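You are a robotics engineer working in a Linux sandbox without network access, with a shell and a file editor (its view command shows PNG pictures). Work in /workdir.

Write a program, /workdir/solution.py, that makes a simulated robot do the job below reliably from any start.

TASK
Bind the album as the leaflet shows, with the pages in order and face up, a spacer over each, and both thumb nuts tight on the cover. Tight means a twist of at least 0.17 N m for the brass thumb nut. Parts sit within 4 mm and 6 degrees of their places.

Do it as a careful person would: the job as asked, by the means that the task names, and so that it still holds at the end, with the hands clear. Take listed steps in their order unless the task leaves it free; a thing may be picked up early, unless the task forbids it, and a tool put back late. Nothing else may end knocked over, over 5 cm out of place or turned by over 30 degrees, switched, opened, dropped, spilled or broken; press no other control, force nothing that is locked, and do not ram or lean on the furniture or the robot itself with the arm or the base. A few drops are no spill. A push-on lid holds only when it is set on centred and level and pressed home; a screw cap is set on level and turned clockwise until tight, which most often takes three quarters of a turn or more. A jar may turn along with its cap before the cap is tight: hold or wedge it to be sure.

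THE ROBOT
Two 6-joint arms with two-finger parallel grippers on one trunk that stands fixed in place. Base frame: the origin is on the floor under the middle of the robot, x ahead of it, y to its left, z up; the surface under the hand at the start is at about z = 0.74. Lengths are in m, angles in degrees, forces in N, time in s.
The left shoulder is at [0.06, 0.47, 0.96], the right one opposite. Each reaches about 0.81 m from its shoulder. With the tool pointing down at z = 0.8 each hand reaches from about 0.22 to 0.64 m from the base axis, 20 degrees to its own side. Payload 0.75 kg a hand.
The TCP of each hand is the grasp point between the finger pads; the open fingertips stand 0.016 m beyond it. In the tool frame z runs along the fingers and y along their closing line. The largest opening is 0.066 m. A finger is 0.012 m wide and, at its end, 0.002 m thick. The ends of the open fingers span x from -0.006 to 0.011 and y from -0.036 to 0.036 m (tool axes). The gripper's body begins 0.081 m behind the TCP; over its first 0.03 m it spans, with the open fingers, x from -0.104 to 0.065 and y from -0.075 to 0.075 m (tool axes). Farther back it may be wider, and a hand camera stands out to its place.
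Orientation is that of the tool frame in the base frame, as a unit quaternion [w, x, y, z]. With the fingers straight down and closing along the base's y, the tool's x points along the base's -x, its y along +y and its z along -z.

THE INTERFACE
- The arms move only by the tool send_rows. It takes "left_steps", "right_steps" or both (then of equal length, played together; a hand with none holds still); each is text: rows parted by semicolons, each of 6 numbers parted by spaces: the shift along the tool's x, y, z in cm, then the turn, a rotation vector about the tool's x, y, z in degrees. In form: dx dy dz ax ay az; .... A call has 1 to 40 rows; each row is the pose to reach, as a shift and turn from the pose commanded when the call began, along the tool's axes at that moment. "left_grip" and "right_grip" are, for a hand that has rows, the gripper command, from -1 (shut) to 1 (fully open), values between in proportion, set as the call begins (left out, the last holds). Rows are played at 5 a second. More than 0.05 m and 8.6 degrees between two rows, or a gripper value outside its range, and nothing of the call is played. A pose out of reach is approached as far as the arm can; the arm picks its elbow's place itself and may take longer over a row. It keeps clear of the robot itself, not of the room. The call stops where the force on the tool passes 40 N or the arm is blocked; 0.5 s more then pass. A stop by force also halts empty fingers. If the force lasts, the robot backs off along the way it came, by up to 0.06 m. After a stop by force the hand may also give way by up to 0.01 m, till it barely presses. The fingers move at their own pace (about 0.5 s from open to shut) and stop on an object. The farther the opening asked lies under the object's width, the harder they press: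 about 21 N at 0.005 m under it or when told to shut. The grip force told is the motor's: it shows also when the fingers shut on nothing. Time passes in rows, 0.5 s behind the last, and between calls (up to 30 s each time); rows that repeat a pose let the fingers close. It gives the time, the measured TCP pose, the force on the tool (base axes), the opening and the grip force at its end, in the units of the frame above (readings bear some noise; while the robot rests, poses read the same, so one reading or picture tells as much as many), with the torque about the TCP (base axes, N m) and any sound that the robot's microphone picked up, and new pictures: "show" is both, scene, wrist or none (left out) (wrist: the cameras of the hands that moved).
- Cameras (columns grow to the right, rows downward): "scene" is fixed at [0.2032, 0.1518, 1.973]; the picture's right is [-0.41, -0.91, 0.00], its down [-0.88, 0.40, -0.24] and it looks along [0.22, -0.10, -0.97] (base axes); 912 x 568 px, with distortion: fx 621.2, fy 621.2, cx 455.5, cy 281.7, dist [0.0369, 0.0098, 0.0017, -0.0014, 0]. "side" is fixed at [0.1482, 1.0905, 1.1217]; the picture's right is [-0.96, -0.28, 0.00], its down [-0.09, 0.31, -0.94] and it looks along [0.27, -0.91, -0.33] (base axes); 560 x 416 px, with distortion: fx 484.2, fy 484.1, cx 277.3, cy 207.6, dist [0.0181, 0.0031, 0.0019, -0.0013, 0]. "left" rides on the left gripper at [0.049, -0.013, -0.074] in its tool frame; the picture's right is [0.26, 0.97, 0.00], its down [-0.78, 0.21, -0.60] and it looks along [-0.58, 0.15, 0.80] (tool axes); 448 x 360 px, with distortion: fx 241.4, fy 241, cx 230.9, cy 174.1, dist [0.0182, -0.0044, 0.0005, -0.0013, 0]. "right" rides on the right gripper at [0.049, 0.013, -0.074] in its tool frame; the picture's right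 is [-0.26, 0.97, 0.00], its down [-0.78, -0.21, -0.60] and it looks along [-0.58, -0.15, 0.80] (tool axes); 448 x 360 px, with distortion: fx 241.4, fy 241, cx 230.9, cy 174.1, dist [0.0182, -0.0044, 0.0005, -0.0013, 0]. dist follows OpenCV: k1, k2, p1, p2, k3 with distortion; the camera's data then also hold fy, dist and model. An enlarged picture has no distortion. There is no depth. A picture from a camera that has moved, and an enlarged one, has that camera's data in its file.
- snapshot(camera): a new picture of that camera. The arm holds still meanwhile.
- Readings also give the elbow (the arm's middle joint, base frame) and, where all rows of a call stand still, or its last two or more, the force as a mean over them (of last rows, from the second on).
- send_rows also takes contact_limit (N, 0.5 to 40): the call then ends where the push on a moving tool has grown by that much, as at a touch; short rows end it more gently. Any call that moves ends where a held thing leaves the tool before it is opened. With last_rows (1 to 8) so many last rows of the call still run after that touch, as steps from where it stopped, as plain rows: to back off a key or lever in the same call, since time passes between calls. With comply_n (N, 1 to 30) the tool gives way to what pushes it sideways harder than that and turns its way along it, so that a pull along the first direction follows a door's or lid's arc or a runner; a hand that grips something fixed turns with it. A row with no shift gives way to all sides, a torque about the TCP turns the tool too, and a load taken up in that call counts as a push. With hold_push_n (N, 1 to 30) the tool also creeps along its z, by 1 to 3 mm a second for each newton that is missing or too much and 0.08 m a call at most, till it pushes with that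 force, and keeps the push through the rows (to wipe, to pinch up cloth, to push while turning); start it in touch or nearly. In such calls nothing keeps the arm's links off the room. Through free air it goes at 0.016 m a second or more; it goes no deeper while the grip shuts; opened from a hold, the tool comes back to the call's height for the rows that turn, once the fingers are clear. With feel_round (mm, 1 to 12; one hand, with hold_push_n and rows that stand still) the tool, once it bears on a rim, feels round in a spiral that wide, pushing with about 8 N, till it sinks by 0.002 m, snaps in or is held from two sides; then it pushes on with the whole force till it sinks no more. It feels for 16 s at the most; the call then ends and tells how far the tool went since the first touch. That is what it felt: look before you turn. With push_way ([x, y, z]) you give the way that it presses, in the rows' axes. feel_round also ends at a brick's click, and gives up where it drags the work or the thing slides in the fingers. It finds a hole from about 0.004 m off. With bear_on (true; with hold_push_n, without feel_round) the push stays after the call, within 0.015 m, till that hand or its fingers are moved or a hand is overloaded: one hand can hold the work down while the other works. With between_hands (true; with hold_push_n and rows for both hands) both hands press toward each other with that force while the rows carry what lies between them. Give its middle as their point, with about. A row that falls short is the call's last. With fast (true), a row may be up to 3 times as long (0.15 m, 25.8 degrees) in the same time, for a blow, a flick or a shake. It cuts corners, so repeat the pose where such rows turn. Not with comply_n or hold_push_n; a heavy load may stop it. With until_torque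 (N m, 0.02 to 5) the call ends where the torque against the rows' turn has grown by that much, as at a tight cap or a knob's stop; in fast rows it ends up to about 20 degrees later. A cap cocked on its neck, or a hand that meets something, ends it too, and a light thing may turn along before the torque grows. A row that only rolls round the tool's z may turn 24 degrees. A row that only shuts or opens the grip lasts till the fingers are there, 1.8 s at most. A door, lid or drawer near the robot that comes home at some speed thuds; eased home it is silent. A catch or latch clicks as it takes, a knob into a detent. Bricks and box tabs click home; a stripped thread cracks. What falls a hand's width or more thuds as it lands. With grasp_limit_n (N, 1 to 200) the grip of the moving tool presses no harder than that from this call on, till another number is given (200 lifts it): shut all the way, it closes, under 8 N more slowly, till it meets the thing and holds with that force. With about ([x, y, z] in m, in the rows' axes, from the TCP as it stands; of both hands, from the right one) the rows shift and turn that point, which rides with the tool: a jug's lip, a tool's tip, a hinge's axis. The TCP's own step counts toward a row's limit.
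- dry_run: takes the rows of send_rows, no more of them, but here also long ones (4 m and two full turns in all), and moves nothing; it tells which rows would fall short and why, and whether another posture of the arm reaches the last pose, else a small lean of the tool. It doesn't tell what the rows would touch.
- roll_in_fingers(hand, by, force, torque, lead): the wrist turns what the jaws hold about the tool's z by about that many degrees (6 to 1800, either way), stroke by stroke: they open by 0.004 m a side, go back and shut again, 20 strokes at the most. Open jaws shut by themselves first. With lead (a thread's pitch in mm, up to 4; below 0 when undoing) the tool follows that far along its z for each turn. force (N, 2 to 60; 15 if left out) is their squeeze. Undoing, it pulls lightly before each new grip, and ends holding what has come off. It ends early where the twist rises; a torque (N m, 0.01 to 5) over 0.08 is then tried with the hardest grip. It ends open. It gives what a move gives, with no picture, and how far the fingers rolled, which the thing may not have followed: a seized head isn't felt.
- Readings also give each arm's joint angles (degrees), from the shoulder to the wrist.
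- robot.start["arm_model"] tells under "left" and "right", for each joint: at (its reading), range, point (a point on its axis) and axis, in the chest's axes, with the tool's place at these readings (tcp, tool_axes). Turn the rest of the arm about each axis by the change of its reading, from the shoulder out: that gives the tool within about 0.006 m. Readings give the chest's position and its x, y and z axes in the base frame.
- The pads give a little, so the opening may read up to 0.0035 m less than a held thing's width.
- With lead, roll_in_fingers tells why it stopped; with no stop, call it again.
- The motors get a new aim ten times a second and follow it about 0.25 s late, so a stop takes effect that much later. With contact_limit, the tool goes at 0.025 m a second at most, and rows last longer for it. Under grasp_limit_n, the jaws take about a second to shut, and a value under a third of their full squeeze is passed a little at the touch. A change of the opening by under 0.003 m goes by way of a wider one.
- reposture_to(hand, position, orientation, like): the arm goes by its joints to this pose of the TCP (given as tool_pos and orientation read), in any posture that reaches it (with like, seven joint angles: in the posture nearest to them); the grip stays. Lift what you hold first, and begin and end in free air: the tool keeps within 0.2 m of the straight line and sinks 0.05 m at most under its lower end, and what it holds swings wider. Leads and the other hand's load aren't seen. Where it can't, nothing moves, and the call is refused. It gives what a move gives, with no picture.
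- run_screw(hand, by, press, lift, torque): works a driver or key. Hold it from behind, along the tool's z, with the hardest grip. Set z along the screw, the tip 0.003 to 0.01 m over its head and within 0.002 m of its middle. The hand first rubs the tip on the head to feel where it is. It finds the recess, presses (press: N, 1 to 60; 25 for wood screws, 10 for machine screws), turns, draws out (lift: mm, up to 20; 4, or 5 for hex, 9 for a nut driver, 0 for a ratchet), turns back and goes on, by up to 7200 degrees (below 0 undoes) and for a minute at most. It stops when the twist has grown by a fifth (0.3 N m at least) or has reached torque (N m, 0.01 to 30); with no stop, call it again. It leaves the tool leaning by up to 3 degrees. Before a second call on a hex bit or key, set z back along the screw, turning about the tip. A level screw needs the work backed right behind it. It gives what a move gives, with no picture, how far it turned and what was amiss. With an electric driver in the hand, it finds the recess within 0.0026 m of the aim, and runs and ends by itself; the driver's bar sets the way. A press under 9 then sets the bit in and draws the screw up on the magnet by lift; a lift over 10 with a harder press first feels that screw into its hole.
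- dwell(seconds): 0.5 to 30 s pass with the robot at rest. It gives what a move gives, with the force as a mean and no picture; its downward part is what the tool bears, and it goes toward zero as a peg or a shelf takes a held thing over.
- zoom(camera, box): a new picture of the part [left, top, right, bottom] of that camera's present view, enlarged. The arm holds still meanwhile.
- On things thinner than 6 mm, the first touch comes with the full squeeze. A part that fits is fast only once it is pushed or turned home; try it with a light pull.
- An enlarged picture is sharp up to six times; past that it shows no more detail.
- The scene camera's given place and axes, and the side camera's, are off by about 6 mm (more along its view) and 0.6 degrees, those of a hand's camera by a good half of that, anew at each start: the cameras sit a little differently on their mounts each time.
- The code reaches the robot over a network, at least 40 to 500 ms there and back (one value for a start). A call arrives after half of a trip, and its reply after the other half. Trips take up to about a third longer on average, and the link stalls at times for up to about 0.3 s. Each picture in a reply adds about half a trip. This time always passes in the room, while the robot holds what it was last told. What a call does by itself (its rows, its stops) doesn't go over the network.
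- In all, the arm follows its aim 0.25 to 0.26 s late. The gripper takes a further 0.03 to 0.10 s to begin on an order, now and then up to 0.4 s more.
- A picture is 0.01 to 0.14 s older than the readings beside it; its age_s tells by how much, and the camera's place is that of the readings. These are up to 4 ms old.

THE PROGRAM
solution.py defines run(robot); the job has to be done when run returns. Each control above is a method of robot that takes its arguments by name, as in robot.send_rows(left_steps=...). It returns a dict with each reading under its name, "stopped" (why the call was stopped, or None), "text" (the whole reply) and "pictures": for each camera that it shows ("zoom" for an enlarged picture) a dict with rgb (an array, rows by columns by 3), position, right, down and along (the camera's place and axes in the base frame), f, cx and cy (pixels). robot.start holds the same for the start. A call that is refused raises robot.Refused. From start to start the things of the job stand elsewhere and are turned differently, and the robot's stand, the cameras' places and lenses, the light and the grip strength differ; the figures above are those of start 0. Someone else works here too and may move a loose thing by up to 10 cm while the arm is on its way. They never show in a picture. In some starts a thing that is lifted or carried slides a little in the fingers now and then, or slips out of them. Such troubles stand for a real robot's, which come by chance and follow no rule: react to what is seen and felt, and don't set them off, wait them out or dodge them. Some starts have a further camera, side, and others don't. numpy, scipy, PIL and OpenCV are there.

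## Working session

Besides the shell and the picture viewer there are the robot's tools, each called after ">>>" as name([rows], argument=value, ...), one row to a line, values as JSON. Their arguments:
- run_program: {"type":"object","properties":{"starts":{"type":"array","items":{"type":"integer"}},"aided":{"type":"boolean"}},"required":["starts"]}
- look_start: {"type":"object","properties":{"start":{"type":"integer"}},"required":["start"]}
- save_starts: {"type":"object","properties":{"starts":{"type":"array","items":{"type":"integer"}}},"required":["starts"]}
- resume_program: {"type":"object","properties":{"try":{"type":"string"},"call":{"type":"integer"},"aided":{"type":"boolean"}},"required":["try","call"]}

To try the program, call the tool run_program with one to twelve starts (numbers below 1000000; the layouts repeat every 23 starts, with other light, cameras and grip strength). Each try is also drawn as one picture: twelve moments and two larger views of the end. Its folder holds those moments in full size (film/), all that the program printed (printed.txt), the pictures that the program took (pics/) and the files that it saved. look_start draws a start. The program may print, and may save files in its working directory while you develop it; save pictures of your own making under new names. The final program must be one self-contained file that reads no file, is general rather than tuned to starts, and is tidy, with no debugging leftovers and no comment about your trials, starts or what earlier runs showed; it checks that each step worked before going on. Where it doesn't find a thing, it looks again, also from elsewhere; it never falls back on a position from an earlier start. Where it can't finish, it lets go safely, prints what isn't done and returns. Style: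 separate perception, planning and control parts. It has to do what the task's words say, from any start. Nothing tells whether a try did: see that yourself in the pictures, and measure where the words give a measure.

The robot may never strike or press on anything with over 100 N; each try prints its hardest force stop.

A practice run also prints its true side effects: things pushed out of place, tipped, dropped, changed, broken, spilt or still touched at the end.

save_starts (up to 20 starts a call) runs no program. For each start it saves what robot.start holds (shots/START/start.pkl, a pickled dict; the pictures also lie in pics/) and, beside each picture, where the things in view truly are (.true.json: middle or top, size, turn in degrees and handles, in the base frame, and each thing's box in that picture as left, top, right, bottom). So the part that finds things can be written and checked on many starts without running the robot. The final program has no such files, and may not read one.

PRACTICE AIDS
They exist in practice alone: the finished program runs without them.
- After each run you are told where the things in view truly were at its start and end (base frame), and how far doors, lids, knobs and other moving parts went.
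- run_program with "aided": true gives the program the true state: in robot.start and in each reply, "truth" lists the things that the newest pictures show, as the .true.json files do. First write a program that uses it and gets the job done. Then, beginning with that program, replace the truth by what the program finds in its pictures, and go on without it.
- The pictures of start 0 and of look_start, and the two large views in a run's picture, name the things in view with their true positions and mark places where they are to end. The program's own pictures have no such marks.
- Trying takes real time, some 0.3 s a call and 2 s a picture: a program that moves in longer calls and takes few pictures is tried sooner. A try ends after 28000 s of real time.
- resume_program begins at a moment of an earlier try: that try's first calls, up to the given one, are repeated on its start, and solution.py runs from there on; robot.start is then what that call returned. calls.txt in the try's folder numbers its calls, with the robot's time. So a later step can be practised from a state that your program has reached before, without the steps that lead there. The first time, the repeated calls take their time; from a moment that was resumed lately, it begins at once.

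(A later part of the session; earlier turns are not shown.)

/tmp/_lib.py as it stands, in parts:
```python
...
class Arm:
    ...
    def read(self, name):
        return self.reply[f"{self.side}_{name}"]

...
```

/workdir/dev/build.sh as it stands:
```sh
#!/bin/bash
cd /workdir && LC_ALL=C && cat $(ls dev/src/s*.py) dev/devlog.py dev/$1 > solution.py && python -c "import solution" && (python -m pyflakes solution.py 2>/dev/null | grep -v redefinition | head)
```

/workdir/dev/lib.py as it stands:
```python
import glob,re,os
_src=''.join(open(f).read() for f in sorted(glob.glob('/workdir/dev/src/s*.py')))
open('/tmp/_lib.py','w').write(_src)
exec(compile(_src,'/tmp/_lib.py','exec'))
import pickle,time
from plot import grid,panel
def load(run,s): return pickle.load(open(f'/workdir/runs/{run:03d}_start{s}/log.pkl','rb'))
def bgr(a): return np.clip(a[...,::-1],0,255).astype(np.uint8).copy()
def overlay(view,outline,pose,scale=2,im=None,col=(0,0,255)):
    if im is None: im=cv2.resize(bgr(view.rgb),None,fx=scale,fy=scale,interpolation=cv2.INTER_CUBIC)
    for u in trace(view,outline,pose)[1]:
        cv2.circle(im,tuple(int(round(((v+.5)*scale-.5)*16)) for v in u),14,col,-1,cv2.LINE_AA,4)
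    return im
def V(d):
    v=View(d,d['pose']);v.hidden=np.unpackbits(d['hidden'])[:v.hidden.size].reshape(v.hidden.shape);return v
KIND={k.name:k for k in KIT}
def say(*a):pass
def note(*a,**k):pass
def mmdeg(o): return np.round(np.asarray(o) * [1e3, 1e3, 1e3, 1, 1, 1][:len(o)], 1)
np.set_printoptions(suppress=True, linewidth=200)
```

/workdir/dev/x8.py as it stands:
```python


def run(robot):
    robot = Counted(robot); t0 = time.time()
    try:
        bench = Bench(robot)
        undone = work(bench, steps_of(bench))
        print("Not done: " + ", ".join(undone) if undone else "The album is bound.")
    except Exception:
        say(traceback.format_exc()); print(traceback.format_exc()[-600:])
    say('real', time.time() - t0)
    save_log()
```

```bash
cd /workdir && cat dev/src/s7_bind.py; dev/build.sh x8.py
```

```text
# =============================================================================
# Control: binding
# =============================================================================

class Watch:
    """The watcher at its post, which tells where a part is on or over the posts."""

    def __init__(self, bench):
        self.bench, self.arm = bench, bench.arms[WATCHER]
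        self.watched = self.album = self.between = self.wide = self.fix = self.post = None

    def take_post(self):
        """Brings the camera to the posts, unless it is there, and finds them."""
        if self.watched is not self.bench.album:
            self.watched, self.between, self.post = self.bench.album, None, None
            self.album = shift(*self.bench.drift(WATCHER) - self.bench.drift(WORKER)) @ self.watched.pose
        for _ in range(3):
            hand = watch_pose(self.album)[0]
            miss = offset(hand, self.arm.pose)
            if self.post is self.arm.command and length(miss[:3]) < 0.015 and length(miss[3:]) < 3:
                break
            self.bench.travel(self.arm, hand, grip=WIDEST, show="wrist")
            self.wide = self.arm.take_bearings()
            self.post = self.arm.command
            self.fix = self.wide.pose @ inverse(View(self.arm.reply["pictures"][WATCHER]).pose)
            before = self.album  # DEV
            self.find_album(self.wide, 20 * MM)
            say("post", self.wide.levelled, mmdeg(self.arm.error)[2:], mmdeg(offset(before, self.album)))  # DEV
            note("post", view=self.wide, album=self.album, count=self.bench.count)  # DEV

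    def find_album(self, view, reach):
        """Measures the album and passes its pose on to the worker."""
        count = self.bench.count
        pose, share = sight_album(view, self.album, count, reach)
        if share < 0.6:
            say("album share %.2f" % share)  # DEV
            pose, share = best_of([(pose, share)] + [sight_album(view, self.album @ turn(z=yaw), count, 40 * MM)
                                                     for yaw in (0, -6, 6, -12, 12)])
        self.share = share  # DEV
        if share < 0.45:
            note("lost", view=view, album=self.album, count=count)  # DEV
            self.post = None
            raise Trouble("the album is not where it was")
        self.album = pose
        if self.between is None:
            self.between = self.bench.album.pose[:2, 3] - pose[:2, 3]
        self.bench.album.pose = flat(*pose[:2, 3] + self.between, yaw_of(pose))

    def shift_album(self, by):
        """Corrects where the worker takes the album to be."""
        self.between += by
        self.bench.album.pose = shift(*by) @ self.bench.album.pose

    def close_up(self):
        corners = self.wide.project(carry(self.album, [[-0.016, 0, 0], [0.14, 0, POST_TOP + 0.01]]))
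        middle, half = corners.mean(0), (np.ptp(corners[:, 1]) / 2 + 5) * np.array([1.245, 1])
        box = [int(value) for value in np.r_[middle - half, middle + half].clip(0, np.tile(self.wide.size, 2))]
        view = View(self.bench.robot.zoom(camera=WATCHER, box=box)["pictures"]["zoom"])
        self.wide.pose = view.pose = self.fix @ view.pose
        view.levelled = self.wide.levelled
        return view

    def locate(self, kind, guess, reach, held=True):
        """The pose of a part in the album's frame, and the share of its outline that fits."""
        view = self.close_up()
        before = self.album  # DEV
        pose, share = sight_part(view, kind, self.album @ guess, reach, held)
        view.blocks.append(block(kind, pose, 1))
        note("sight", view=view, kind=kind.name, part=pose, before=before, guess=guess, count=self.bench.count, reading=self.bench.arms[WORKER].reading, held=held, blocks=view.blocks)  # DEV
        self.find_album(view, 3 * MM)
        say("sight", kind.name, "share %.2f %.2f" % (share, self.share), "rel", np.round(offset(np.eye(4), inverse(self.album) @ pose) * [1e3, 1e3, 1e3, 1, 1, 1], 1), "surprise", mmdeg(offset(guess, inverse(self.album) @ pose)), "album", mmdeg(offset(before, self.album))[[0, 1, 2, 5]])  # DEV
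        return inverse(self.album) @ pose, share


class Binder:
    """Threads pages, spacers and the cover on the posts."""

    HOVER, PLUNGE = 2.5 * MM, 8 * MM
    HOLES = np.array([[0, y * MM, 0] for y in POSTS])

    def __init__(self, bench):
        self.bench, self.arm = bench, bench.arms[WORKER]
        self.watch = Watch(bench)
        self.hold = self.offered = None

    @property
    def album(self):
        return self.bench.album.pose

    @property
    def top(self):
        return level_of(self.bench.count)

    @property
    def held(self):
        """The held part's pose in the album's frame."""
        return inverse(self.album) @ self.arm.pose @ inverse(self.hold)

    def hand_for(self, pose):
        return self.album @ pose @ self.hold

    def assume(self, pose):
        self.hold = inverse(self.album @ pose) @ self.arm.pose

    def measure(self, kind, reach):
        """Has the watcher tell where the held part is."""
        pose, share = self.watch.locate(kind, self.held, reach)
        if share < 0.5:
            raise Trouble(f"the {kind.name} is not in the hand as it should be")
        self.assume(pose)
        return pose

    def offer(self, kind):
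        """Brings a part over the posts and into the watcher's sight."""
        self.hold = self.bench.fetch(kind)
        self.offered = self.bench.move.thing
        options = {"show": "wrist"} if kind is SPACER else {}
        self.bench.carry_to(self.hand_for(shift(z=POST_TOP + 0.014)), **options)
        if options:
            self.arm.take_bearings()
        self.watch.take_post()
        expected = self.held
        pose = self.measure(kind, 10 * MM)
        self.watch.shift_album(-0.7 * offset(self.album @ expected, self.album @ pose)[:2])
        self.assume(pose)

    def thread(self, kind):
        """Gets both holes onto the posts."""
        for x, y in ((0, 0), (0, 0), (-0.8, 0), (0.8, 0), (0, 0.7), (0, -0.7), (-1.5, 0), (1.5, 0)):
            self.arm.settle(self.hand_for(shift(z=POST_TOP + 6 * MM)), 0.8)
            self.measure(kind, 3 * MM)
            goal = shift(x * MM, y * MM, POST_TOP + self.HOVER)
            self.arm.line_up(self.hand_for(goal), carry(self.album @ goal, self.HOLES), 0.42 * MM)
            self.arm.sink(self.hand_for(goal), self.hand_for(raised(goal, -self.PLUNGE)), 0.002)
            holes = carry(self.measure(kind, 4 * MM), self.HOLES)
            if holes[:, 2].max() < POST_TOP - 2 * MM and length((holes - self.HOLES)[:, :2]).max() < 3 * MM:
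                return
        raise Trouble(f"the {kind.name} does not go on the posts")

    def lower(self, kind):
        """Slides the threaded part down, lets go of it there and rises."""
        with contextlib.suppress(Trouble):
            self.arm.sink(self.arm.pose, self.hand_for(shift(z=self.top + 2 * MM)), 0.008)
            self.measure(kind, 4 * MM)
            self.arm.sink(self.arm.pose, self.hand_for(shift(z=self.top - 0.5 * MM)))
        self.bench.let_go()
        self.arm.move(raised(self.arm.pose, TABLE + OVER_POSTS - self.arm.pose[2, 3]))

    def is_seated(self, kind):
        """Whether the part lies on the stack with the posts through its holes."""
        self.watch.take_post()
        seat = shift(z=self.top)
        for _ in range(2):
            pose, share = self.watch.locate(kind, seat, 3 * MM, held=False)
            if share > 0.6 and length(carry(pose, self.HOLES) - carry(seat, self.HOLES)).max() < 3.2 * MM:
                return True
        return False

    def add(self, kind):
        """Puts the next part on the stack, unless an earlier attempt has left it there."""
        if not (self.offered and self.is_seated(kind)):
            self.offered = None
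            self.offer(kind)
            self.thread(kind)
            self.lower(kind)
            if not self.is_seated(kind):
                raise Trouble(f"the {kind.name} does not lie on the stack")
        self.bench.use_up(self.offered)
        self.bench.count, self.offered = self.bench.count + 1, None
        self.bench.album.top = self.top
```

>>> run_program(starts=[4,5,6,7], aided=true)

```text
start 4: the program ran to its end; ended at 1568 s after 579 calls; force stops 0; side effects: none; picture: runs/037_start4/film.png
truly, at the start (base frame, m): album back middle [0.376, 0.08, 0.777], turned -94.0 degrees; orange album page middle [0.36, 0.295, 0.745], turned 62.0 degrees; album spacer middle [0.509, 0.084, 0.744], turned -142.0 degrees; green album page middle [0.376, -0.13, 0.745], turned -82.0 degrees; album spacer middle [0.579, -0.101, 0.744], turned -75.0 degrees; purple album page middle [0.594, 0.459, 0.745], turned -180.0 degrees; album spacer middle [0.555, -0.175, 0.744], turned -77.0 degrees; yellow album page middle [0.368, 0.52, 0.745], turned 76.0 degrees; album spacer middle [0.642, -0.237, 0.744], turned -97.0 degrees; pink album page middle [0.569, 0.266, 0.745], turned -79.0 degrees; album spacer middle [0.539, -0.367, 0.744], turned 150.0 degrees; album cover middle [0.382, -0.34, 0.747], turned -167.0 degrees; brass thumb nut middle [0.591, 0.132, 0.746], turned 163.0 degrees; brass thumb nut middle [0.482, -0.011, 0.746], turned -103.0 degrees
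truly, at the end (base frame, m): album back middle [0.4, -0.337, 0.777], turned -61.0 degrees; orange album page middle [0.403, -0.342, 0.75], turned -61.0 degrees; album spacer middle [0.37, -0.282, 0.795], turned 119.0 degrees; green album page middle [0.402, -0.342, 0.761], turned -61.0 degrees; album spacer middle [0.37, -0.282, 0.784], turned 119.0 degrees; purple album page middle [0.402, -0.343, 0.772], turned -62.0 degrees; album spacer middle [0.37, -0.282, 0.762], turned 118.0 degrees; yellow album page middle [0.404, -0.343, 0.783], turned -61.0 degrees; album spacer middle [0.37, -0.283, 0.773], turned 118.0 degrees; pink album page middle [0.403, -0.343, 0.794], turned -61.0 degrees; album spacer middle [0.37, -0.282, 0.751], turned -61.0 degrees; album cover middle [0.401, -0.337, 0.806], turned -60.0 degrees; brass thumb nut middle [0.398, -0.268, 0.814], turned 57.0 degrees; brass thumb nut middle [0.342, -0.298, 0.813], turned 85.0 degrees
While fastening a nut: the nut is not on its post
While fastening a nut: the nut is not where it was
While fastening a nut: the nut is not where it was
While fastening a nut: the nut is not where it was
While fastening a nut: the nut is not where it was
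While fastening a nut: the nut is not where it was
Not done: fastening a nut, checking a nut, checking a nut

start 5: the program ran to its end; ended at 1502 s after 559 calls; force stops 0; side effects: none; picture: runs/037_start5/film.png
truly, at the start (base frame, m): album back middle [0.509, 0.0, 0.777], turned 5.0 degrees; orange album page middle [0.406, 0.174, 0.745], turned -84.0 degrees; album spacer middle [0.607, -0.131, 0.744], turned 27.0 degrees; green album page middle [0.396, -0.242, 0.745], turned -89.0 degrees; album spacer middle [0.502, -0.105, 0.744], turned 87.0 degrees; purple album page middle [0.622, 0.405, 0.745], turned 88.0 degrees; album spacer middle [0.569, -0.323, 0.744], turned -121.0 degrees; yellow album page middle [0.434, 0.399, 0.745], turned -103.0 degrees; album spacer middle [0.709, -0.219, 0.744], turned -19.0 degrees; pink album page middle [0.6, 0.162, 0.745], turned 13.0 degrees; album spacer middle [0.734, -0.398, 0.744], turned 87.0 degrees; album cover middle [0.433, -0.434, 0.747], turned -95.0 degrees; brass thumb nut middle [0.35, -0.016, 0.746], turned 1.0 degrees; brass thumb nut middle [0.369, -0.079, 0.746], turned -23.0 degrees
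truly, at the end (base frame, m): album back middle [0.391, -0.244, 0.777], turned -85.0 degrees; orange album page middle [0.393, -0.25, 0.75], turned -85.0 degrees; album spacer middle [0.386, -0.182, 0.773], turned -85.0 degrees; green album page middle [0.393, -0.251, 0.761], turned -85.0 degrees; album spacer middle [0.386, -0.182, 0.762], turned -85.0 degrees; purple album page middle [0.393, -0.251, 0.772], turned -85.0 degrees; album spacer middle [0.386, -0.182, 0.751], turned 94.0 degrees; yellow album page middle [0.393, -0.25, 0.782], turned -85.0 degrees; album spacer middle [0.386, -0.182, 0.795], turned 95.0 degrees; pink album page middle [0.393, -0.25, 0.793], turned -85.0 degrees; album spacer middle [0.386, -0.182, 0.784], turned -85.0 degrees; album cover middle [0.39, -0.244, 0.806], turned -85.0 degrees; brass thumb nut middle [0.418, -0.18, 0.813], turned 113.0 degrees; brass thumb nut middle [0.354, -0.185, 0.815], turned 54.0 degrees
While checking a nut: the nut does not sit on the cover
While checking a nut: the nut does not sit on the cover
While checking a nut: the nut does not sit on the cover
While checking a nut: the nut does not sit on the cover
While checking a nut: the nut does not sit on the cover
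While checking a nut: the nut does not sit on the cover
Not done: checking a nut, checking a nut

start 6: the program ran to its end; ended at 1809 s after 738 calls; force stops 0; side effects: none; picture: runs/037_start6/film.png
truly, at the start (base frame, m): album back middle [0.43, 0.147, 0.777], turned -90.0 degrees; orange album page middle [0.278, 0.227, 0.745], turned -105.0 degrees; album spacer middle [0.501, -0.011, 0.744], turned -20.0 degrees; green album page middle [0.264, -0.042, 0.745], turned 3.0 degrees; album spacer middle [0.406, -0.137, 0.744], turned -90.0 degrees; purple album page middle [0.5, 0.58, 0.745], turned 101.0 degrees; album spacer middle [0.553, -0.194, 0.744], turned -149.0 degrees; yellow album page middle [0.24, 0.553, 0.745], turned 84.0 degrees; album spacer middle [0.425, -0.183, 0.744], turned -91.0 degrees; pink album page middle [0.5, 0.346, 0.745], turned 97.0 degrees; album spacer middle [0.438, -0.362, 0.744], turned 51.0 degrees; album cover middle [0.262, -0.227, 0.747], turned -103.0 degrees; brass thumb nut middle [0.53, 0.119, 0.746], turned -76.0 degrees; brass thumb nut middle [0.263, 0.078, 0.746], turned 33.0 degrees; album leaflet middle [0.718, 0.115, 0.873], turned -81.0 degrees
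truly, at the end (base frame, m): album back middle [0.423, -0.362, 0.777], turned -108.0 degrees; orange album page middle [0.42, -0.368, 0.75], turned -109.0 degrees; album spacer middle [0.443, -0.303, 0.795], turned -108.0 degrees; green album page middle [0.42, -0.368, 0.761], turned -108.0 degrees; album spacer middle [0.442, -0.303, 0.762], turned 71.0 degrees; purple album page middle [0.421, -0.368, 0.772], turned -108.0 degrees; album spacer middle [0.442, -0.303, 0.773], turned 72.0 degrees; yellow album page middle [0.421, -0.367, 0.783], turned -108.0 degrees; album spacer middle [0.442, -0.302, 0.784], turned 72.0 degrees; pink album page middle [0.421, -0.369, 0.794], turned -108.0 degrees; album spacer middle [0.442, -0.303, 0.751], turned 71.0 degrees; album cover middle [0.422, -0.362, 0.807], turned -108.0 degrees; brass thumb nut middle [0.464, -0.306, 0.813], turned 32.0 degrees; brass thumb nut middle [0.411, -0.293, 0.81], turned 99.0 degrees
While threading the spacer: the right arm was stopped in row 8 (right hand): the held thing left the tool; the commanded pose is now the measured one
While fastening a nut: the nut is not on its post
While fastening a nut: the nut is not on its post
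While fastening a nut: the nut is not on its post
While fastening a nut: the album is not where it was
While fastening a nut: the nut is not where it was
While fastening a nut: the nut is not where it was
While fastening a nut: the nut is not where it was
While fastening a nut: the nut is not where it was
Not done: fastening a nut, checking a nut, checking a nut

start 7: the program ran to its end; ended at 1125 s after 496 calls; force stops 0; side effects: none; picture: runs/037_start7/film.png
truly, at the start (base frame, m): album back middle [0.455, 0.028, 0.777], turned -8.0 degrees; orange album page middle [0.319, 0.225, 0.745], turned -79.0 degrees; album spacer middle [0.473, -0.184, 0.744], turned -94.0 degrees; green album page middle [0.328, -0.226, 0.745], turned -103.0 degrees; album spacer middle [0.482, -0.091, 0.744], turned -118.0 degrees; purple album page middle [0.522, 0.453, 0.745], turned -172.0 degrees; album spacer middle [0.591, -0.254, 0.744], turned -67.0 degrees; yellow album page middle [0.31, 0.434, 0.745], turned -108.0 degrees; album spacer middle [0.522, -0.341, 0.744], turned -97.0 degrees; pink album page middle [0.532, 0.196, 0.745], turned -170.0 degrees; album spacer middle [0.499, -0.447, 0.744], turned 156.0 degrees; album cover middle [0.316, -0.415, 0.747], turned -168.0 degrees; brass thumb nut middle [0.318, -0.039, 0.746], turned -70.0 degrees; brass thumb nut middle [0.28, 0.016, 0.746], turned -35.0 degrees
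truly, at the end (base frame, m): album back middle [0.315, -0.233, 0.777], turned -91.0 degrees; orange album page middle [0.315, -0.24, 0.75], turned -91.0 degrees; album spacer middle [0.316, -0.171, 0.773], turned 89.0 degrees; green album page middle [0.315, -0.24, 0.761], turned -91.0 degrees; album spacer middle [0.316, -0.171, 0.784], turned 89.0 degrees; purple album page middle [0.315, -0.239, 0.772], turned -91.0 degrees; album spacer middle [0.316, -0.171, 0.795], turned 90.0 degrees; yellow album page middle [0.315, -0.24, 0.782], turned -91.0 degrees; album spacer middle [0.317, -0.171, 0.751], turned 89.0 degrees; pink album page middle [0.316, -0.24, 0.793], turned -90.0 degrees; album spacer middle [0.316, -0.17, 0.762], turned -91.0 degrees; album cover middle [0.315, -0.233, 0.806], turned -91.0 degrees; brass thumb nut middle [0.284, -0.17, 0.814], turned -85.0 degrees; brass thumb nut middle [0.348, -0.171, 0.814], turned 103.0 degrees
While checking a nut: the nut does not sit on the cover
While checking a nut: the nut does not sit on the cover
While checking a nut: the nut does not sit on the cover
While checking a nut: the nut does not sit on the cover
While checking a nut: the nut does not sit on the cover
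While checking a nut: the nut does not sit on the cover
Not done: checking a nut, checking a nut
```

```bash
cd /workdir; for s in 5 7; do echo == $s; awk '/CHECKPOINT fastening/{f=1} f' runs/037_start$s/say.txt | grep -E "stroke|TROUBLE|CHECK|find nut|stopped" | cut -c1-190 | head -40; done
```

```text
== 5
[381] CHECKPOINT fastening a nut
[400] stroke 0.12 False 201 [1.8, 1.7, 8.6] 0.0224 [-0.15, 0.01, 0.11] z 70.1
[409] stopped right stopped in row 4 (right hand): the torque grew by the amount asked; the commanded pose is now the measured one
[409] stroke 0.12 True 71 [5.4, 4.6, 18.8] 0.0211 [-0.06, -0.07, -0.18] z 64.5
[418] stopped right stopped in row 10 (right hand): the torque grew by the amount asked; the commanded pose is now the measured one
[418] stroke 0.25 True 31 [1.8, 2.8, 26.0] 0.0214 [-0.08, -0.02, -0.28] z 64.3
[419] CHECKPOINT fastening a nut
[435] stroke 0.12 False 205 [-2.9, -2.6, 10.6] 0.0211 [-0.06, 0.07, 0.12] z 69.6
[444] stopped right stopped in row 4 (right hand): the torque grew by the amount asked; the commanded pose is now the measured one
[444] stroke 0.12 True 64 [-0.3, -0.7, 21.2] 0.0211 [-0.04, -0.04, -0.17] z 64.0
[453] stroke 0.25 False 100 [1.7, 2.3, 23.8] 0.0211 [-0.17, 0.32, 0.25] z 63.4
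[462] stopped right stopped in row 3 (right hand): the torque grew by the amount asked; the commanded pose is now the measured one
[462] stroke 0.12 True 46 [3.3, 2.3, 23.5] 0.0211 [-0.07, 0.01, -0.19] z 64.1
[469] stroke 0.25 False 100 [0.9, 1.6, 23.8] 0.0211 [-0.2, 0.44, 0.37] z 63.3
[477] stopped right stopped in row 5 (right hand): the torque grew by the amount asked; the commanded pose is now the measured one
[477] stroke 0.12 True 84 [0.8, 0.6, 23.6] 0.0211 [0.05, -0.07, -0.16] z 63.8
[484] stroke 0.25 False 100 [0.0, 1.1, 26.2] 0.0211 [-0.38, 0.19, 0.4] z 63.4
[493] stopped right stopped in row 3 (right hand): the torque grew by the amount asked; the commanded pose is now the measured one
[493] stroke 0.12 True 51 [1.7, 2.7, 25.1] 0.0211 [0.0, 0.0, -0.2] z 64.0
[500] stroke 0.25 False 100 [3.8, 2.7, 26.3] 0.0211 [-0.31, 0.46, 0.34] z 63.1
[509] stopped right stopped in row 3 (right hand): the torque grew by the amount asked; the commanded pose is now the measured one
[509] stroke 0.12 True 31 [3.1, 2.1, 23.6] 0.0211 [-0.02, 0.08, -0.18] z 64.2
[516] stopped right stopped in row 26 (right hand): the torque grew by the amount asked; the commanded pose is now the measured one
[516] stroke 0.25 True 98 [3.7, 3.4, 25.0] 0.0211 [-0.16, 0.31, -0.07] z 63.9
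[517] CHECKPOINT checking a nut
[520] find nut share 0.96 [ 1.4 -0.7 68.9 -0.  -0.  -0. ]
[520] TROUBLE checking a nut the nut does not sit on the cover 
[527] find nut share 0.19 [ 1.8  4.  66.1  0.   0.   0. ]
[527] TROUBLE checking a nut the nut does not sit on the cover 
[534] find nut share 0.25 [ 1.4  4.6 65.2 -0.   0.  -0. ]
[534] TROUBLE checking a nut the nut does not sit on the cover 
[541] find nut share 0.22 [ 1.2  4.6 65.5  0.  -0.   0. ]
[541] TROUBLE checking a nut the nut does not sit on the cover 
[548] find nut share 0.23 [ 2.   4.8 65.5  0.   0.   0. ]
[548] TROUBLE checking a nut the nut does not sit on the cover 
[555] find nut share 0.21 [ 0.6  4.5 65.2  0.   0.   0. ]
[555] TROUBLE checking a nut the nut does not sit on the cover 
== 7
[338] CHECKPOINT fastening a nut
[355] stroke 0.12 False 187 [2.0, 2.4, 5.9] 0.0213 [-0.05, -0.13, 0.07] z 73.2
[364] stopped right stopped in row 3 (right hand): the torque grew by the amount asked; the commanded pose is now the measured one
[364] stroke 0.12 True 45 [2.7, 5.4, 18.4] 0.0213 [0.06, -0.15, -0.17] z 64.5
[372] stroke 0.25 False 99 [2.8, 5.5, 18.7] 0.0213 [0.09, -0.08, 0.34] z 64.4
[380] stopped right stopped in row 3 (right hand): the torque grew by the amount asked; the commanded pose is now the measured one
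[380] stroke 0.12 True 33 [2.0, 2.6, 21.9] 0.0213 [0.2, -0.21, -0.15] z 64.6
[387] stroke 0.25 False 99 [2.8, 3.7, 23.9] 0.0213 [0.13, -0.22, 0.36] z 64.1
[395] stopped right stopped in row 8 (right hand): the torque grew by the amount asked; the commanded pose is now the measured one
[395] stroke 0.12 True 158 [3.8, 5.9, 18.7] 0.0213 [0.09, -0.01, -0.09] z 64.5
[402] stopped right stopped in row 19 (right hand): the torque grew by the amount asked; the commanded pose is now the measured one
[402] stroke 0.25 True 67 [0.7, 1.2, 23.4] 0.0229 [-0.06, -0.02, -0.24] z 64.3
[403] CHECKPOINT fastening a nut
[423] stroke 0.12 False 192 [-1.3, -0.4, 9.9] 0.0213 [-0.13, 0.05, 0.15] z 68.5
[431] stopped right stopped in row 7 (right hand): the torque grew by the amount asked; the commanded pose is now the measured one
[431] stroke 0.12 True 119 [1.8, 3.1, 19.6] 0.0211 [0.06, 0.02, -0.18] z 64.3
[438] stroke 0.25 False 100 [3.5, 4.9, 20.2] 0.0227 [0.06, -0.03, 0.31] z 64.0
[446] stopped right stopped in row 4 (right hand): the torque grew by the amount asked; the commanded pose is now the measured one
[446] stroke 0.12 True 71 [1.5, 0.8, 24.3] 0.0211 [-0.02, 0.03, -0.17] z 64.1
[453] stopped right stopped in row 25 (right hand): the torque grew by the amount asked; the commanded pose is now the measured one
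[453] stroke 0.25 True 93 [3.9, 4.0, 24.2] 0.0227 [0.08, 0.0, -0.15] z 64.2
[454] CHECKPOINT checking a nut
[457] find nut share 0.97 [ 0.5 -1.1 69.2  0.  -0.   0. ]
[457] TROUBLE checking a nut the nut does not sit on the cover 
[464] find nut share 0.36 [ 0.9 -1.4 67.   0.   0.   0. ]
[464] TROUBLE checking a nut the nut does not sit on the cover 
[471] find nut share 0.42 [ 1.3 -0.6 68.8 -0.   0.   0. ]
[471] TROUBLE checking a nut the nut does not sit on the cover 
[478] find nut share 0.39 [ 0.4 -1.6 66.8  0.  -0.   0. ]
[478] TROUBLE checking a nut the nut does not sit on the cover 
[485] find nut share 0.41 [ 0.7 -1.2 66.8  0.  -0.  -0. ]
[485] TROUBLE checking a nut the nut does not sit on the cover 
[492] find nut share 0.38 [ 0.2 -0.9 68.1  0.   0.   0. ]
[492] TROUBLE checking a nut the nut does not sit on the cover 
```

```bash
cd /workdir/dev && cat d3.py; python - <<'E'
import pickle,numpy as np
np.set_printoptions(suppress=True,linewidth=200,precision=3)
L=pickle.load(open('../runs/037_start7/log.pkl','rb'))
calls=[k for t,k in L if t=='call']
for i in range(352,403):
    c=calls[i]; r=c['reply']; kw=c['kw']
    rows=kw.get('right_steps','').split(';')
    tr=[(round(t['middle'][2],4),t.get('turn',t.get('turned'))) for t in r.get('truth',[]) if 'nut' in t['name'] and t['middle'][2]>0.79] if r.get('truth') else ''
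    print(i+1,c['name'][:4],len(rows),rows[-1][:48],{k:v for k,v in kw.items() if k not in('right_steps','camera','box')}, 'z%.1f'%((r['right_tool_pos'][2]-0.016-0.74)*1e3) if 'right_tool_pos' in r else '',r.get('right_force'),r.get('right_moment'),r.get('right_opening'),r.get('right_finger_force'),tr)
E
```

```text
"""d3.py run start call... : the calls"""
from lib import *
import sys
run,s=int(sys.argv[1]),int(sys.argv[2]);want=list(map(int,sys.argv[3:]))
L=load(run,s);n=int(os.environ.get('N0',0))
for tag,d in L:
    if tag=='call':
        n+=1
        if n in want:
            kw=dict(d['kw']);r=d['reply'];side='left' if 'left_steps' in kw else 'right'
            st=kw.pop(side+'_steps','')
            print(n,d['name'],kw,'rows',len(st.split(';')),[np.round(list(map(float,x.split())),1).tolist() for x in st.split(';')[:5] if x])
            print('   ',r.get('t'),r.get(side+'_tool_pos'),r.get(side+'_force'),r.get(side+'_opening'),r.get('stopped'),[l for l in r['text'].split('\n') if 'sound' in l or 'hear' in l or 'thud' in l])Traceback (most recent call last):
  File "<stdin>", line 8, in <module>
KeyError: 'middle'
```

```bash
cd /workdir/dev && cat > d7.py <<'E'
"""d7.py run start first last : calls in brief"""
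from lib import *
import sys
np.set_printoptions(suppress=True,linewidth=200,precision=3)
run,s,a,b=map(int,sys.argv[1:5]); N0=int(os.environ.get('N0',0))
calls=[k for t,k in load(run,s) if t=='call']
for i in range(a-1-N0,min(b-N0,len(calls))):
    c=calls[i]; r=c['reply']; kw=c['kw']
    rows=kw.get('right_steps','').split(';')
    tr=[(round(t['pos'][2],4) if 'pos' in t else t, t.get('yaw')) for t in r.get('truth',[]) if 'nut' in t['name']] if 0 else ''
    if r.get('truth'):
        tr=[(t['name'][6:9],np.round(t[[k for k in t if k in('centre','center','position','middle_m','top')][0]],4).tolist() if 0 else {k:v for k,v in t.items() if k not in('name','box','size')}) for t in r['truth'] if 'nut' in t['name']][:1]
    print(i+1+N0,c['name'][:4],len(rows),np.round(list(map(float,rows[-1].split())),1).tolist(),[(k[-6:],round(v,2) if isinstance(v,float) else v) for k,v in kw.items() if k not in('right_steps','camera','box')], 'z%.1f'%((r['right_tool_pos'][2]-0.016-0.74)*1e3) if 'right_tool_pos' in r else '',r.get('right_force'),r.get('right_moment'),r.get('right_opening'),r.get('right_finger_force'),tr)
E
python d7.py 37 7 356 360
```

```text
356 send 2 [0.3, 0.3, -0.8, -0.6, 1.1, -0.5] [] z74.2 [-1.5, -0.9, -1.6] [0.08, -0.22, -0.03] 0.0213 25.6 [('thu', {'centre': [0.289, -0.162, 0.815], 'yaw': 62.0, 'tilt': 0, 'foot_top_z': [0.809, 0.821]})]
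357 send 3 [-0.0, -0.0, 0.0, -0.0, -0.0, -0.0] [('t_grip', 0.27)] z74.3 [0.6, -0.4, -1.1] [-0.01, 0.05, 0.01] 0.0422 0.1 [('thu', {'centre': [0.289, -0.162, 0.815], 'yaw': 62.0, 'tilt': 0, 'foot_top_z': [0.809, 0.821]})]
358 send 15 [-0.0, 0.0, 0.0, 0.0, -0.0, 60.7] [('show', 'wrist'), ('t_grip', 0.52)] z73.8 [-0.7, -0.6, -0.9] [0.05, -0.04, -0.05] 0.0504 0.0 [('thu', {'centre': [0.289, -0.162, 0.815], 'yaw': 62.0, 'tilt': 0, 'foot_top_z': [0.809, 0.821]})]
359 send 10 [-0.4, -0.2, 0.6, -0.6, -0.9, 0.4] [('show', 'wrist')] z73.8 [-0.7, 0.1, 2.0] [0.1, -0.05, 0.05] 0.0504 0.2 [('thu', {'centre': [0.289, -0.162, 0.815], 'yaw': 62.0, 'tilt': 0, 'foot_top_z': [0.809, 0.821]})]
360 send 11 [-0.0, -0.0, 0.1, -0.1, -0.1, 0.1] [('show', 'wrist')] z72.9 [-0.7, -0.3, 2.4] [-0.02, -0.03, -0.04] 0.0504 0.0 [('thu', {'centre': [0.289, -0.162, 0.815], 'yaw': 62.0, 'tilt': 0, 'foot_top_z': [0.809, 0.821]})]
```

```bash
cd /workdir/dev && python - <<'E'
import re
s=open('d7.py').read()
a=s.index("    tr=[(round"); b=s.index("    print(i+1")
s=s[:a]+"    tr=[(t['centre'],t['yaw']) for t in r.get('truth') or [] if ('nut' in t['name'] and t['centre'][2]>0.79) or 'cover' in t['name']] if 'show' in kw else ''\n"+s[b:]
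open('d7.py','w').write(s)
E
python d7.py 37 7 352 390
```

```text
352 send 6 [0.0, -0.0, 0.8, -0.0, 0.0, -0.0] [] z74.9 [2.0, 0.6, 3.4] [-0.11, 0.25, 0.0] 0.0213 26.1 
353 zoom 1 [] []  None None None None 
354 send 2 [0.4, 0.0, 0.3, -0.4, 0.4, 0.2] [] z74.8 [2.0, 2.4, 5.9] [-0.09, 0.23, -0.09] 0.0213 26.2 
355 send 9 [-0.0, 0.0, 0.0, -0.0, 0.0, -172.7] [('torque', 0.12)] z74.0 [0.6, -0.7, 8.4] [-0.05, -0.13, 0.07] 0.0213 26.1 
356 send 2 [0.3, 0.3, -0.8, -0.6, 1.1, -0.5] [] z74.2 [-1.5, -0.9, -1.6] [0.08, -0.22, -0.03] 0.0213 25.6 
357 send 3 [-0.0, -0.0, 0.0, -0.0, -0.0, -0.0] [('t_grip', 0.27)] z74.3 [0.6, -0.4, -1.1] [-0.01, 0.05, 0.01] 0.0422 0.1 
358 send 15 [-0.0, 0.0, 0.0, 0.0, -0.0, 60.7] [('show', 'wrist'), ('t_grip', 0.52)] z73.8 [-0.7, -0.6, -0.9] [0.05, -0.04, -0.05] 0.0504 0.0 [([0.323, -0.224, 0.806], -88.0), ([0.289, -0.162, 0.815], 62.0)]
359 send 10 [-0.4, -0.2, 0.6, -0.6, -0.9, 0.4] [('show', 'wrist')] z73.8 [-0.7, 0.1, 2.0] [0.1, -0.05, 0.05] 0.0504 0.2 [([0.323, -0.224, 0.806], -88.0), ([0.289, -0.162, 0.815], 62.0)]
360 send 11 [-0.0, -0.0, 0.1, -0.1, -0.1, 0.1] [('show', 'wrist')] z72.9 [-0.7, -0.3, 2.4] [-0.02, -0.03, -0.04] 0.0504 0.0 [([0.323, -0.224, 0.806], -88.0), ([0.289, -0.162, 0.815], 62.0)]
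361 send 1 [0.5, 0.1, -0.5, 0.6, 0.7, 0.2] [('t_grip', -0.03)] z72.4 [-1.3, -0.4, -0.7] [-0.04, -0.02, 0.0] 0.0323 0.1 
362 send 3 [-0.0, 0.0, 0.0, 0.0, 0.0, 0.0] [('t_grip', -1.0)] z72.2 [1.9, 2.3, 1.0] [-0.1, 0.05, -0.01] 0.0229 26.1 
363 send 4 [-1.7, 1.0, 2.6, -2.4, -3.9, 0.1] [] z65.3 [2.7, 5.4, 18.4] [0.05, -0.06, 0.03] 0.0213 25.9 
364 send 14 [0.0, 0.0, 0.0, 0.0, -0.0, -60.6] [('torque', 0.12)] z65.4 [-0.7, 0.0, 0.6] [0.06, -0.15, -0.17] 0.0213 25.4 
365 send 2 [0.0, -0.0, 0.0, 0.0, 0.0, -0.0] [('t_grip', 0.52)] z65.5 [-0.3, 0.2, 1.1] [-0.09, 0.0, 0.01] 0.0504 0.0 
366 send 3 [-0.0, 0.0, 0.0, -0.0, 0.0, -45.3] [('show', 'wrist'), ('t_grip', 0.52)] z65.5 [-1.9, -1.7, -0.8] [0.04, -0.1, -0.02] 0.0504 0.1 [([0.321, -0.222, 0.806], -90.0), ([0.289, -0.161, 0.815], 0.0)]
367 send 11 [-0.3, -0.0, -0.2, -0.7, -0.3, -0.2] [('show', 'wrist')] z71.0 [1.3, 0.0, 2.8] [-0.1, -0.02, 0.1] 0.0504 0.0 [([0.321, -0.222, 0.806], -90.0), ([0.289, -0.161, 0.815], 0.0)]
368 send 11 [0.0, -0.0, -0.1, 0.1, 0.1, -0.2] [('show', 'wrist')] z72.8 [0.6, -0.1, 2.6] [-0.09, 0.0, -0.01] 0.0504 0.1 [([0.321, -0.222, 0.806], -90.0), ([0.289, -0.161, 0.815], 0.0)]
369 send 1 [0.4, 0.1, -0.5, 0.3, 0.5, 0.1] [('t_grip', -0.03)] z72.9 [-3.1, -3.3, 0.0] [0.09, 0.01, 0.01] 0.0323 0.1 
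370 send 3 [-0.0, -0.0, 0.0, 0.0, -0.0, -0.0] [('t_grip', -1.0)] z73.0 [-1.7, -1.2, -0.6] [-0.05, 0.1, -0.01] 0.0216 26.4 
371 send 4 [-1.7, 1.0, 2.5, -2.4, -4.1, -0.1] [] z65.5 [2.8, 5.5, 18.7] [0.06, -0.06, -0.03] 0.0216 26.1 
372 send 26 [-0.0, -0.0, 0.0, 0.0, 0.0, 100.1] [('torque', 0.25)] z65.2 [3.5, 3.7, 18.1] [0.09, -0.08, 0.34] 0.0213 26.0 
373 send 3 [-1.3, -1.2, -1.9, 3.3, -2.7, -1.3] [] z65.3 [-1.9, -0.8, 3.5] [0.04, 0.0, -0.08] 0.0213 26.4 
374 send 2 [-0.0, -0.0, 0.0, 0.0, -0.0, 0.0] [('t_grip', 0.52)] z65.6 [-1.6, -1.6, 3.0] [0.02, -0.06, -0.08] 0.0502 0.1 
375 send 6 [-0.0, -0.0, 0.0, 0.0, -0.0, -99.1] [('show', 'wrist'), ('t_grip', 0.52)] z65.5 [1.5, 1.3, 0.7] [-0.1, 0.0, -0.02] 0.0504 0.1 [([0.322, -0.224, 0.806], -91.0), ([0.291, -0.162, 0.815], -98.0)]
376 send 11 [-0.1, 0.3, -0.3, 0.1, -0.1, -0.3] [('show', 'wrist')] z71.7 [2.0, 0.1, 2.2] [-0.07, 0.04, 0.06] 0.0504 0.1 [([0.322, -0.224, 0.806], -91.0), ([0.291, -0.162, 0.815], -98.0)]
377 send 1 [0.3, 0.1, -0.4, 0.3, 0.5, -0.2] [('t_grip', -0.03)] z71.5 [0.5, 0.4, -0.9] [-0.01, -0.07, -0.03] 0.0323 0.0 
378 send 3 [-0.0, -0.0, -0.0, 0.0, -0.0, 0.0] [('t_grip', -1.0)] z71.5 [-1.1, -1.1, -0.4] [0.05, -0.13, -0.01] 0.0224 25.9 
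379 send 4 [-1.7, 0.9, 2.6, -2.4, -4.0, -0.2] [] z65.4 [2.0, 2.6, 21.9] [0.25, -0.06, -0.07] 0.0213 25.8 
380 send 14 [-0.0, -0.0, 0.0, -0.0, -0.0, -58.5] [('torque', 0.12)] z65.5 [-1.5, -1.0, 2.3] [0.2, -0.21, -0.15] 0.0213 26.1 
381 send 2 [-0.0, 0.0, 0.0, -0.0, -0.0, -0.0] [('t_grip', 0.52)] z65.7 [-1.7, -1.2, 0.9] [-0.08, -0.03, -0.06] 0.0504 0.1 
382 send 3 [0.0, -0.0, 0.0, -0.0, -0.0, -30.7] [('show', 'wrist'), ('t_grip', 0.52)] z65.5 [-0.3, 1.8, -0.6] [-0.04, -0.02, -0.04] 0.0504 0.0 [([0.322, -0.226, 0.806], -91.0), ([0.291, -0.163, 0.815], -119.0)]
383 send 11 [-0.1, 0.1, -0.2, -0.0, -0.0, -0.4] [('show', 'wrist')] z71.6 [1.8, 0.7, 3.0] [-0.07, 0.01, 0.12] 0.0504 0.1 [([0.322, -0.226, 0.806], -91.0), ([0.291, -0.163, 0.815], -119.0)]
384 send 1 [0.4, 0.1, -0.4, 0.2, 0.6, -0.7] [('t_grip', -0.03)] z71.5 [-0.8, 0.3, -0.1] [0.0, -0.05, 0.01] 0.0323 0.0 
385 send 3 [-0.0, -0.0, 0.0, 0.0, 0.0, 0.0] [('t_grip', -1.0)] z71.4 [-0.8, -1.4, 0.7] [-0.04, -0.05, -0.03] 0.0227 25.9 
386 send 4 [-1.6, 1.0, 2.6, -2.2, -4.0, -0.6] [] z65.2 [2.8, 3.7, 23.9] [0.15, 0.05, 0.11] 0.0213 26.1 
387 send 26 [-0.0, -0.0, -0.0, -0.0, 0.0, 100.5] [('torque', 0.25)] z65.0 [1.6, 2.8, 19.3] [0.13, -0.22, 0.36] 0.0213 26.6 
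388 send 3 [-1.2, -1.2, -2.1, 3.4, -2.5, -2.1] [] z65.2 [-0.3, -0.7, 5.1] [-0.05, -0.01, -0.11] 0.0213 25.7 
389 send 2 [0.0, 0.0, 0.0, 0.0, -0.0, -0.0] [('t_grip', 0.52)] z65.5 [-0.5, -0.1, 2.2] [-0.03, -0.02, -0.01] 0.0504 0.1 
390 send 6 [0.0, 0.0, 0.0, 0.0, -0.0, -96.9] [('show', 'wrist'), ('t_grip', 0.52)] z65.3 [-0.8, -0.3, 0.7] [-0.09, 0.02, -0.02] 0.0504 0.1 [([0.322, -0.226, 0.806], -90.0), ([0.29, -0.164, 0.814], 129.0)]
```

```bash
cd /workdir/dev && python - <<'E'
from lib import *
import glob,pickle
np.set_printoptions(suppress=True,linewidth=200,precision=3)
for f in sorted(glob.glob('../runs/03[0-5]_*/log.pkl')+glob.glob('../runs/02[5-9]_*/log.pkl')):
    calls=[k for t,k in pickle.load(open(f,'rb')) if t=='call']
    n=0
    for i,c in enumerate(calls):
        if 'hold_push_n' in c['kw'] and n<7 and 'right_tool_pos' in calls[i-1]['reply']:
            n+=1
            r=c['reply'];p=calls[i-1]['reply']
            print(f[8:18],i+1,c['kw']['hold_push_n'],c['kw'].get('until_torque'),len(c['kw']['right_steps'].split(';')),'z %.1f -> %.1f'%((p['right_tool_pos'][2]-0.756)*1e3,(r['right_tool_pos'][2]-0.756)*1e3),r['right_force'],r['right_moment'][2],r['right_opening'],r['right_finger_force'],bool(r['stopped']))
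E
```

```text
029_start2 6 10 0.12 25 z 69.5 -> 69.1 [-1.0, 0.5, 1.2] -0.17 0.0211 32.8 True
029_start2 10 10 0.2 25 z 69.2 -> 68.5 [0.6, 0.9, 0.6] -0.24 0.0211 32.8 True
029_start2 14 10 0.28 25 z 68.5 -> 67.9 [-1.4, 0.1, -0.4] -0.25 0.0211 33.4 True
029_start2 18 10 0.36 25 z 67.9 -> 67.5 [-2.0, -1.6, 0.2] -0.12 0.0215 33.4 True
029_start2 22 10 0.45 25 z 67.6 -> 66.2 [-2.8, -1.4, 0.2] -0.17 0.0203 32.8 TrueTraceback (most recent call last):
  File "<stdin>", line 11, in <module>
KeyError: 'right_steps'
```

```bash
cd /workdir/dev && python - <<'E'
from lib import *
import glob,pickle
np.set_printoptions(suppress=True,linewidth=200,precision=3)
for f in sorted(glob.glob('../runs/03[0-5]_*/log.pkl')+glob.glob('../runs/02[5-9]_*/log.pkl')):
    calls=[k for t,k in pickle.load(open(f,'rb')) if t=='call']
    n=0
    for i,c in enumerate(calls):
        if 'hold_push_n' in c['kw'] and n<6 and 'right_tool_pos' in calls[i-1]['reply'] and 'right_steps' in c['kw']:
            n+=1
            r=c['reply'];p=calls[i-1]['reply']
            print(f[8:18],i+1,c['kw']['hold_push_n'],c['kw'].get('until_torque'),len(c['kw']['right_steps'].split(';')),'z %.1f -> %.1f'%((p['right_tool_pos'][2]-0.756)*1e3,(r['right_tool_pos'][2]-0.756)*1e3),r['right_force'],r['right_moment'][2],r['right_opening'],r['right_finger_force'],bool(r['stopped']))
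E
for s in 4 6; do echo == $s; awk '/CHECKPOINT fastening/{f=1} f' ../runs/037_start$s/say.txt | grep -E "stroke|TROUBLE|CHECK|find nut" | cut -c1-150 | head -30; done
```

```text
029_start2 6 10 0.12 25 z 69.5 -> 69.1 [-1.0, 0.5, 1.2] -0.17 0.0211 32.8 True
029_start2 10 10 0.2 25 z 69.2 -> 68.5 [0.6, 0.9, 0.6] -0.24 0.0211 32.8 True
029_start2 14 10 0.28 25 z 68.5 -> 67.9 [-1.4, 0.1, -0.4] -0.25 0.0211 33.4 True
029_start2 18 10 0.36 25 z 67.9 -> 67.5 [-2.0, -1.6, 0.2] -0.12 0.0215 33.4 True
029_start2 22 10 0.45 25 z 67.6 -> 66.2 [-2.8, -1.4, 0.2] -0.17 0.0203 32.8 True
034_start1 13 6 None 17 z 7.1 -> -2.6 [13.2, 3.4, 5.8] 0.03 0.0 25.7 False
035_start0 409 10 0.24 23 z 66.1 -> 64.1 [1.5, 0.6, 1.4] -0.18 0.0216 20.7 True
035_start0 416 10 0.24 23 z 66.1 -> 64.0 [0.1, 0.1, 2.9] -0.15 0.0213 20.8 True
035_start0 422 10 0.24 23 z 66.4 -> 63.8 [-0.4, 0.8, 1.4] -0.18 0.0214 21.5 True
035_start0 430 10 0.24 23 z 67.4 -> 64.1 [0.1, -0.5, 3.0] -0.14 0.0213 20.7 True
035_start0 436 10 0.24 23 z 65.7 -> 64.0 [0.3, 0.5, 2.3] -0.19 0.0218 21.0 True
035_start0 442 10 0.24 23 z 66.2 -> 64.1 [-0.1, 0.7, 2.2] -0.08 0.0214 21.0 True
035_start1 615 10 0.24 23 z 66.1 -> 64.7 [0.4, 1.3, 2.0] -0.17 0.0214 32.7 True
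035_start1 621 10 0.24 23 z 66.2 -> 65.8 [0.9, 1.0, 2.0] -0.04 0.0219 33.1 True
035_start2 416 10 0.24 23 z 66.7 -> 64.5 [-2.8, -4.8, 13.4] 0.2 0.0222 33.1 False
035_start2 435 10 0.24 23 z 67.2 -> 65.8 [-0.3, -0.3, 1.0] -0.15 0.0215 33.1 True
035_start2 442 10 0.24 23 z 66.7 -> 65.3 [-0.9, -0.3, 0.6] -0.12 0.0215 32.7 True
035_start2 448 10 0.24 23 z 66.8 -> 64.9 [-1.0, -0.7, 1.3] -0.14 0.0215 33.1 True
035_start2 454 10 0.24 23 z 67.4 -> 65.9 [-1.3, -1.4, 0.0] -0.13 0.0215 32.9 True
035_start2 461 10 0.24 23 z 67.4 -> 66.0 [-0.1, -0.6, 0.6] -0.1 0.0215 33.1 True
== 4
[370] CHECKPOINT fastening a nut
[403] stroke 0.12 False 223 [1.5, 1.6, 9.2] 0.0212 [-0.05, 0.21, 0.13] z 71.9
[411] stroke 0.12 True 208 [1.1, 1.6, 18.9] 0.0212 [0.09, -0.12, -0.22] z 64.4
[420] stroke 0.25 False 100 [1.4, 2.7, 22.4] 0.0212 [-0.04, -0.2, 0.15] z 64.2
[429] stroke 0.12 True 95 [2.7, 2.9, 22.5] 0.0211 [0.1, 0.09, -0.25] z 64.0
[437] stroke 0.25 False 98 [2.5, 3.8, 23.0] 0.0212 [0.08, 0.0, 0.28] z 63.8
[445] stroke 0.12 True 240 [2.8, 2.9, 22.9] 0.0211 [0.2, -0.13, -0.25] z 64.3
[452] stroke 0.25 False 100 [0.2, 1.9, 25.5] 0.0212 [-0.14, 0.1, 0.37] z 64.3
[460] stroke 0.12 True 123 [3.0, 3.0, 25.3] 0.0212 [0.07, -0.04, -0.21] z 64.7
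[467] stroke 0.25 True 96 [0.3, 0.1, 26.3] 0.022 [-0.03, -0.06, -0.31] z 64.8
[468] CHECKPOINT fastening a nut
[501] stroke 0.12 False 222 [-1.0, -0.2, 8.3] 0.0213 [0.09, 0.06, 0.12] z 68.5
[509] stroke 0.12 True 227 [5.8, 3.1, 21.2] 0.0212 [0.01, 0.08, -0.21] z 63.9
[518] stroke 0.25 False 100 [3.1, 0.6, 26.9] 0.0212 [-0.1, -0.01, 0.12] z 64.7
[528] stroke 0.12 True 287 [1.5, 2.0, 24.4] 0.0212 [-0.02, -0.37, -0.13] z 63.9
[530] TROUBLE fastening a nut the nut is not on its post 
[538] find nut share 0.32 [ 0.8  0.1 67.9 -0.   0.   0. ]
[543] TROUBLE fastening a nut the nut is not where it was 
[551] TROUBLE fastening a nut the nut is not where it was 
[559] TROUBLE fastening a nut the nut is not where it was 
[567] TROUBLE fastening a nut the nut is not where it was 
[575] TROUBLE fastening a nut the nut is not where it was 
== 6
[495] CHECKPOINT fastening a nut
[524] stroke 0.12 False 198 [1.8, 2.0, 10.6] 0.0211 [0.08, 0.09, 0.07] z 69.9
[534] stroke 0.12 False 300 [3.7, 3.3, 20.6] 0.0211 [0.13, -0.02, 0.06] z 64.2
[542] stroke 0.12 True 272 [4.8, 4.4, 18.1] 0.0211 [0.02, 0.11, -0.26] z 63.7
[544] TROUBLE fastening a nut the nut is not on its post 
[552] find nut share 0.99 [-0.7 -0.  69.2  0.   0.  -0. ]
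[558] stroke 0.12 False 298 [2.8, 1.6, 21.4] 0.0211 [0.41, -0.06, 0.09] z 64.2
[566] stroke 0.12 True 187 [3.8, 2.0, 22.5] 0.0211 [0.13, -0.15, -0.15] z 64.9
[570] TROUBLE fastening a nut the nut is not on its post 
[577] find nut share 1.00 [ 0.7  0.7 65.9  0.  -0.  -0. ]
[583] stroke 0.12 True 226 [4.9, 2.2, 21.3] 0.0211 [0.08, 0.05, -0.14] z 64.9
[592] stroke 0.25 False 100 [2.6, 2.2, 25.4] 0.0211 [-0.07, 0.35, 0.14] z 64.4
[600] stroke 0.12 True 77 [3.7, 1.5, 28.8] 0.0211 [0.19, 0.02, -0.15] z 65.1
[607] stroke 0.25 False 99 [0.5, 0.1, 26.0] 0.0211 [0.21, 0.12, 0.05] z 64.4
[615] stroke 0.12 True 136 [-0.3, -0.1, 22.9] 0.0211 [-0.05, -0.1, -0.06] z 65.0
[622] stroke 0.25 False 100 [0.5, 0.2, 23.9] 0.0211 [0.07, 0.15, 0.2] z 64.5
[631] stroke 0.12 True 159 [3.9, 3.2, 22.0] 0.0211 [0.15, -0.04, -0.22] z 64.6
[638] stroke 0.25 False 99 [1.5, 0.3, 26.8] 0.0227 [0.05, -0.04, 0.13] z 64.3
[646] stroke 0.12 True 95 [4.2, 2.4, 22.8] 0.0214 [0.05, -0.14, -0.25] z 64.4
[653] stroke 0.25 True 54 [4.1, 1.7, 23.1] 0.0211 [0.19, -0.06, -0.06] z 64.4
[654] CHECKPOINT fastening a nut
[692] stroke 0.12 False 200 [0.4, 0.4, 8.5] 0.0211 [0.04, 0.0, 0.08] z 73.7
[695] TROUBLE fastening a nut the nut is not on its post 
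[700] TROUBLE fastening a nut the album is not where it was 
[707] find nut share 0.26 [-1.4  3.  65.   0.   0.  -0. ]
[712] TROUBLE fastening a nut the nut is not where it was 
[720] TROUBLE fastening a nut the nut is not where it was 
[727] TROUBLE fastening a nut the nut is not where it was 
[734] TROUBLE fastening a nut the nut is not where it was 
```

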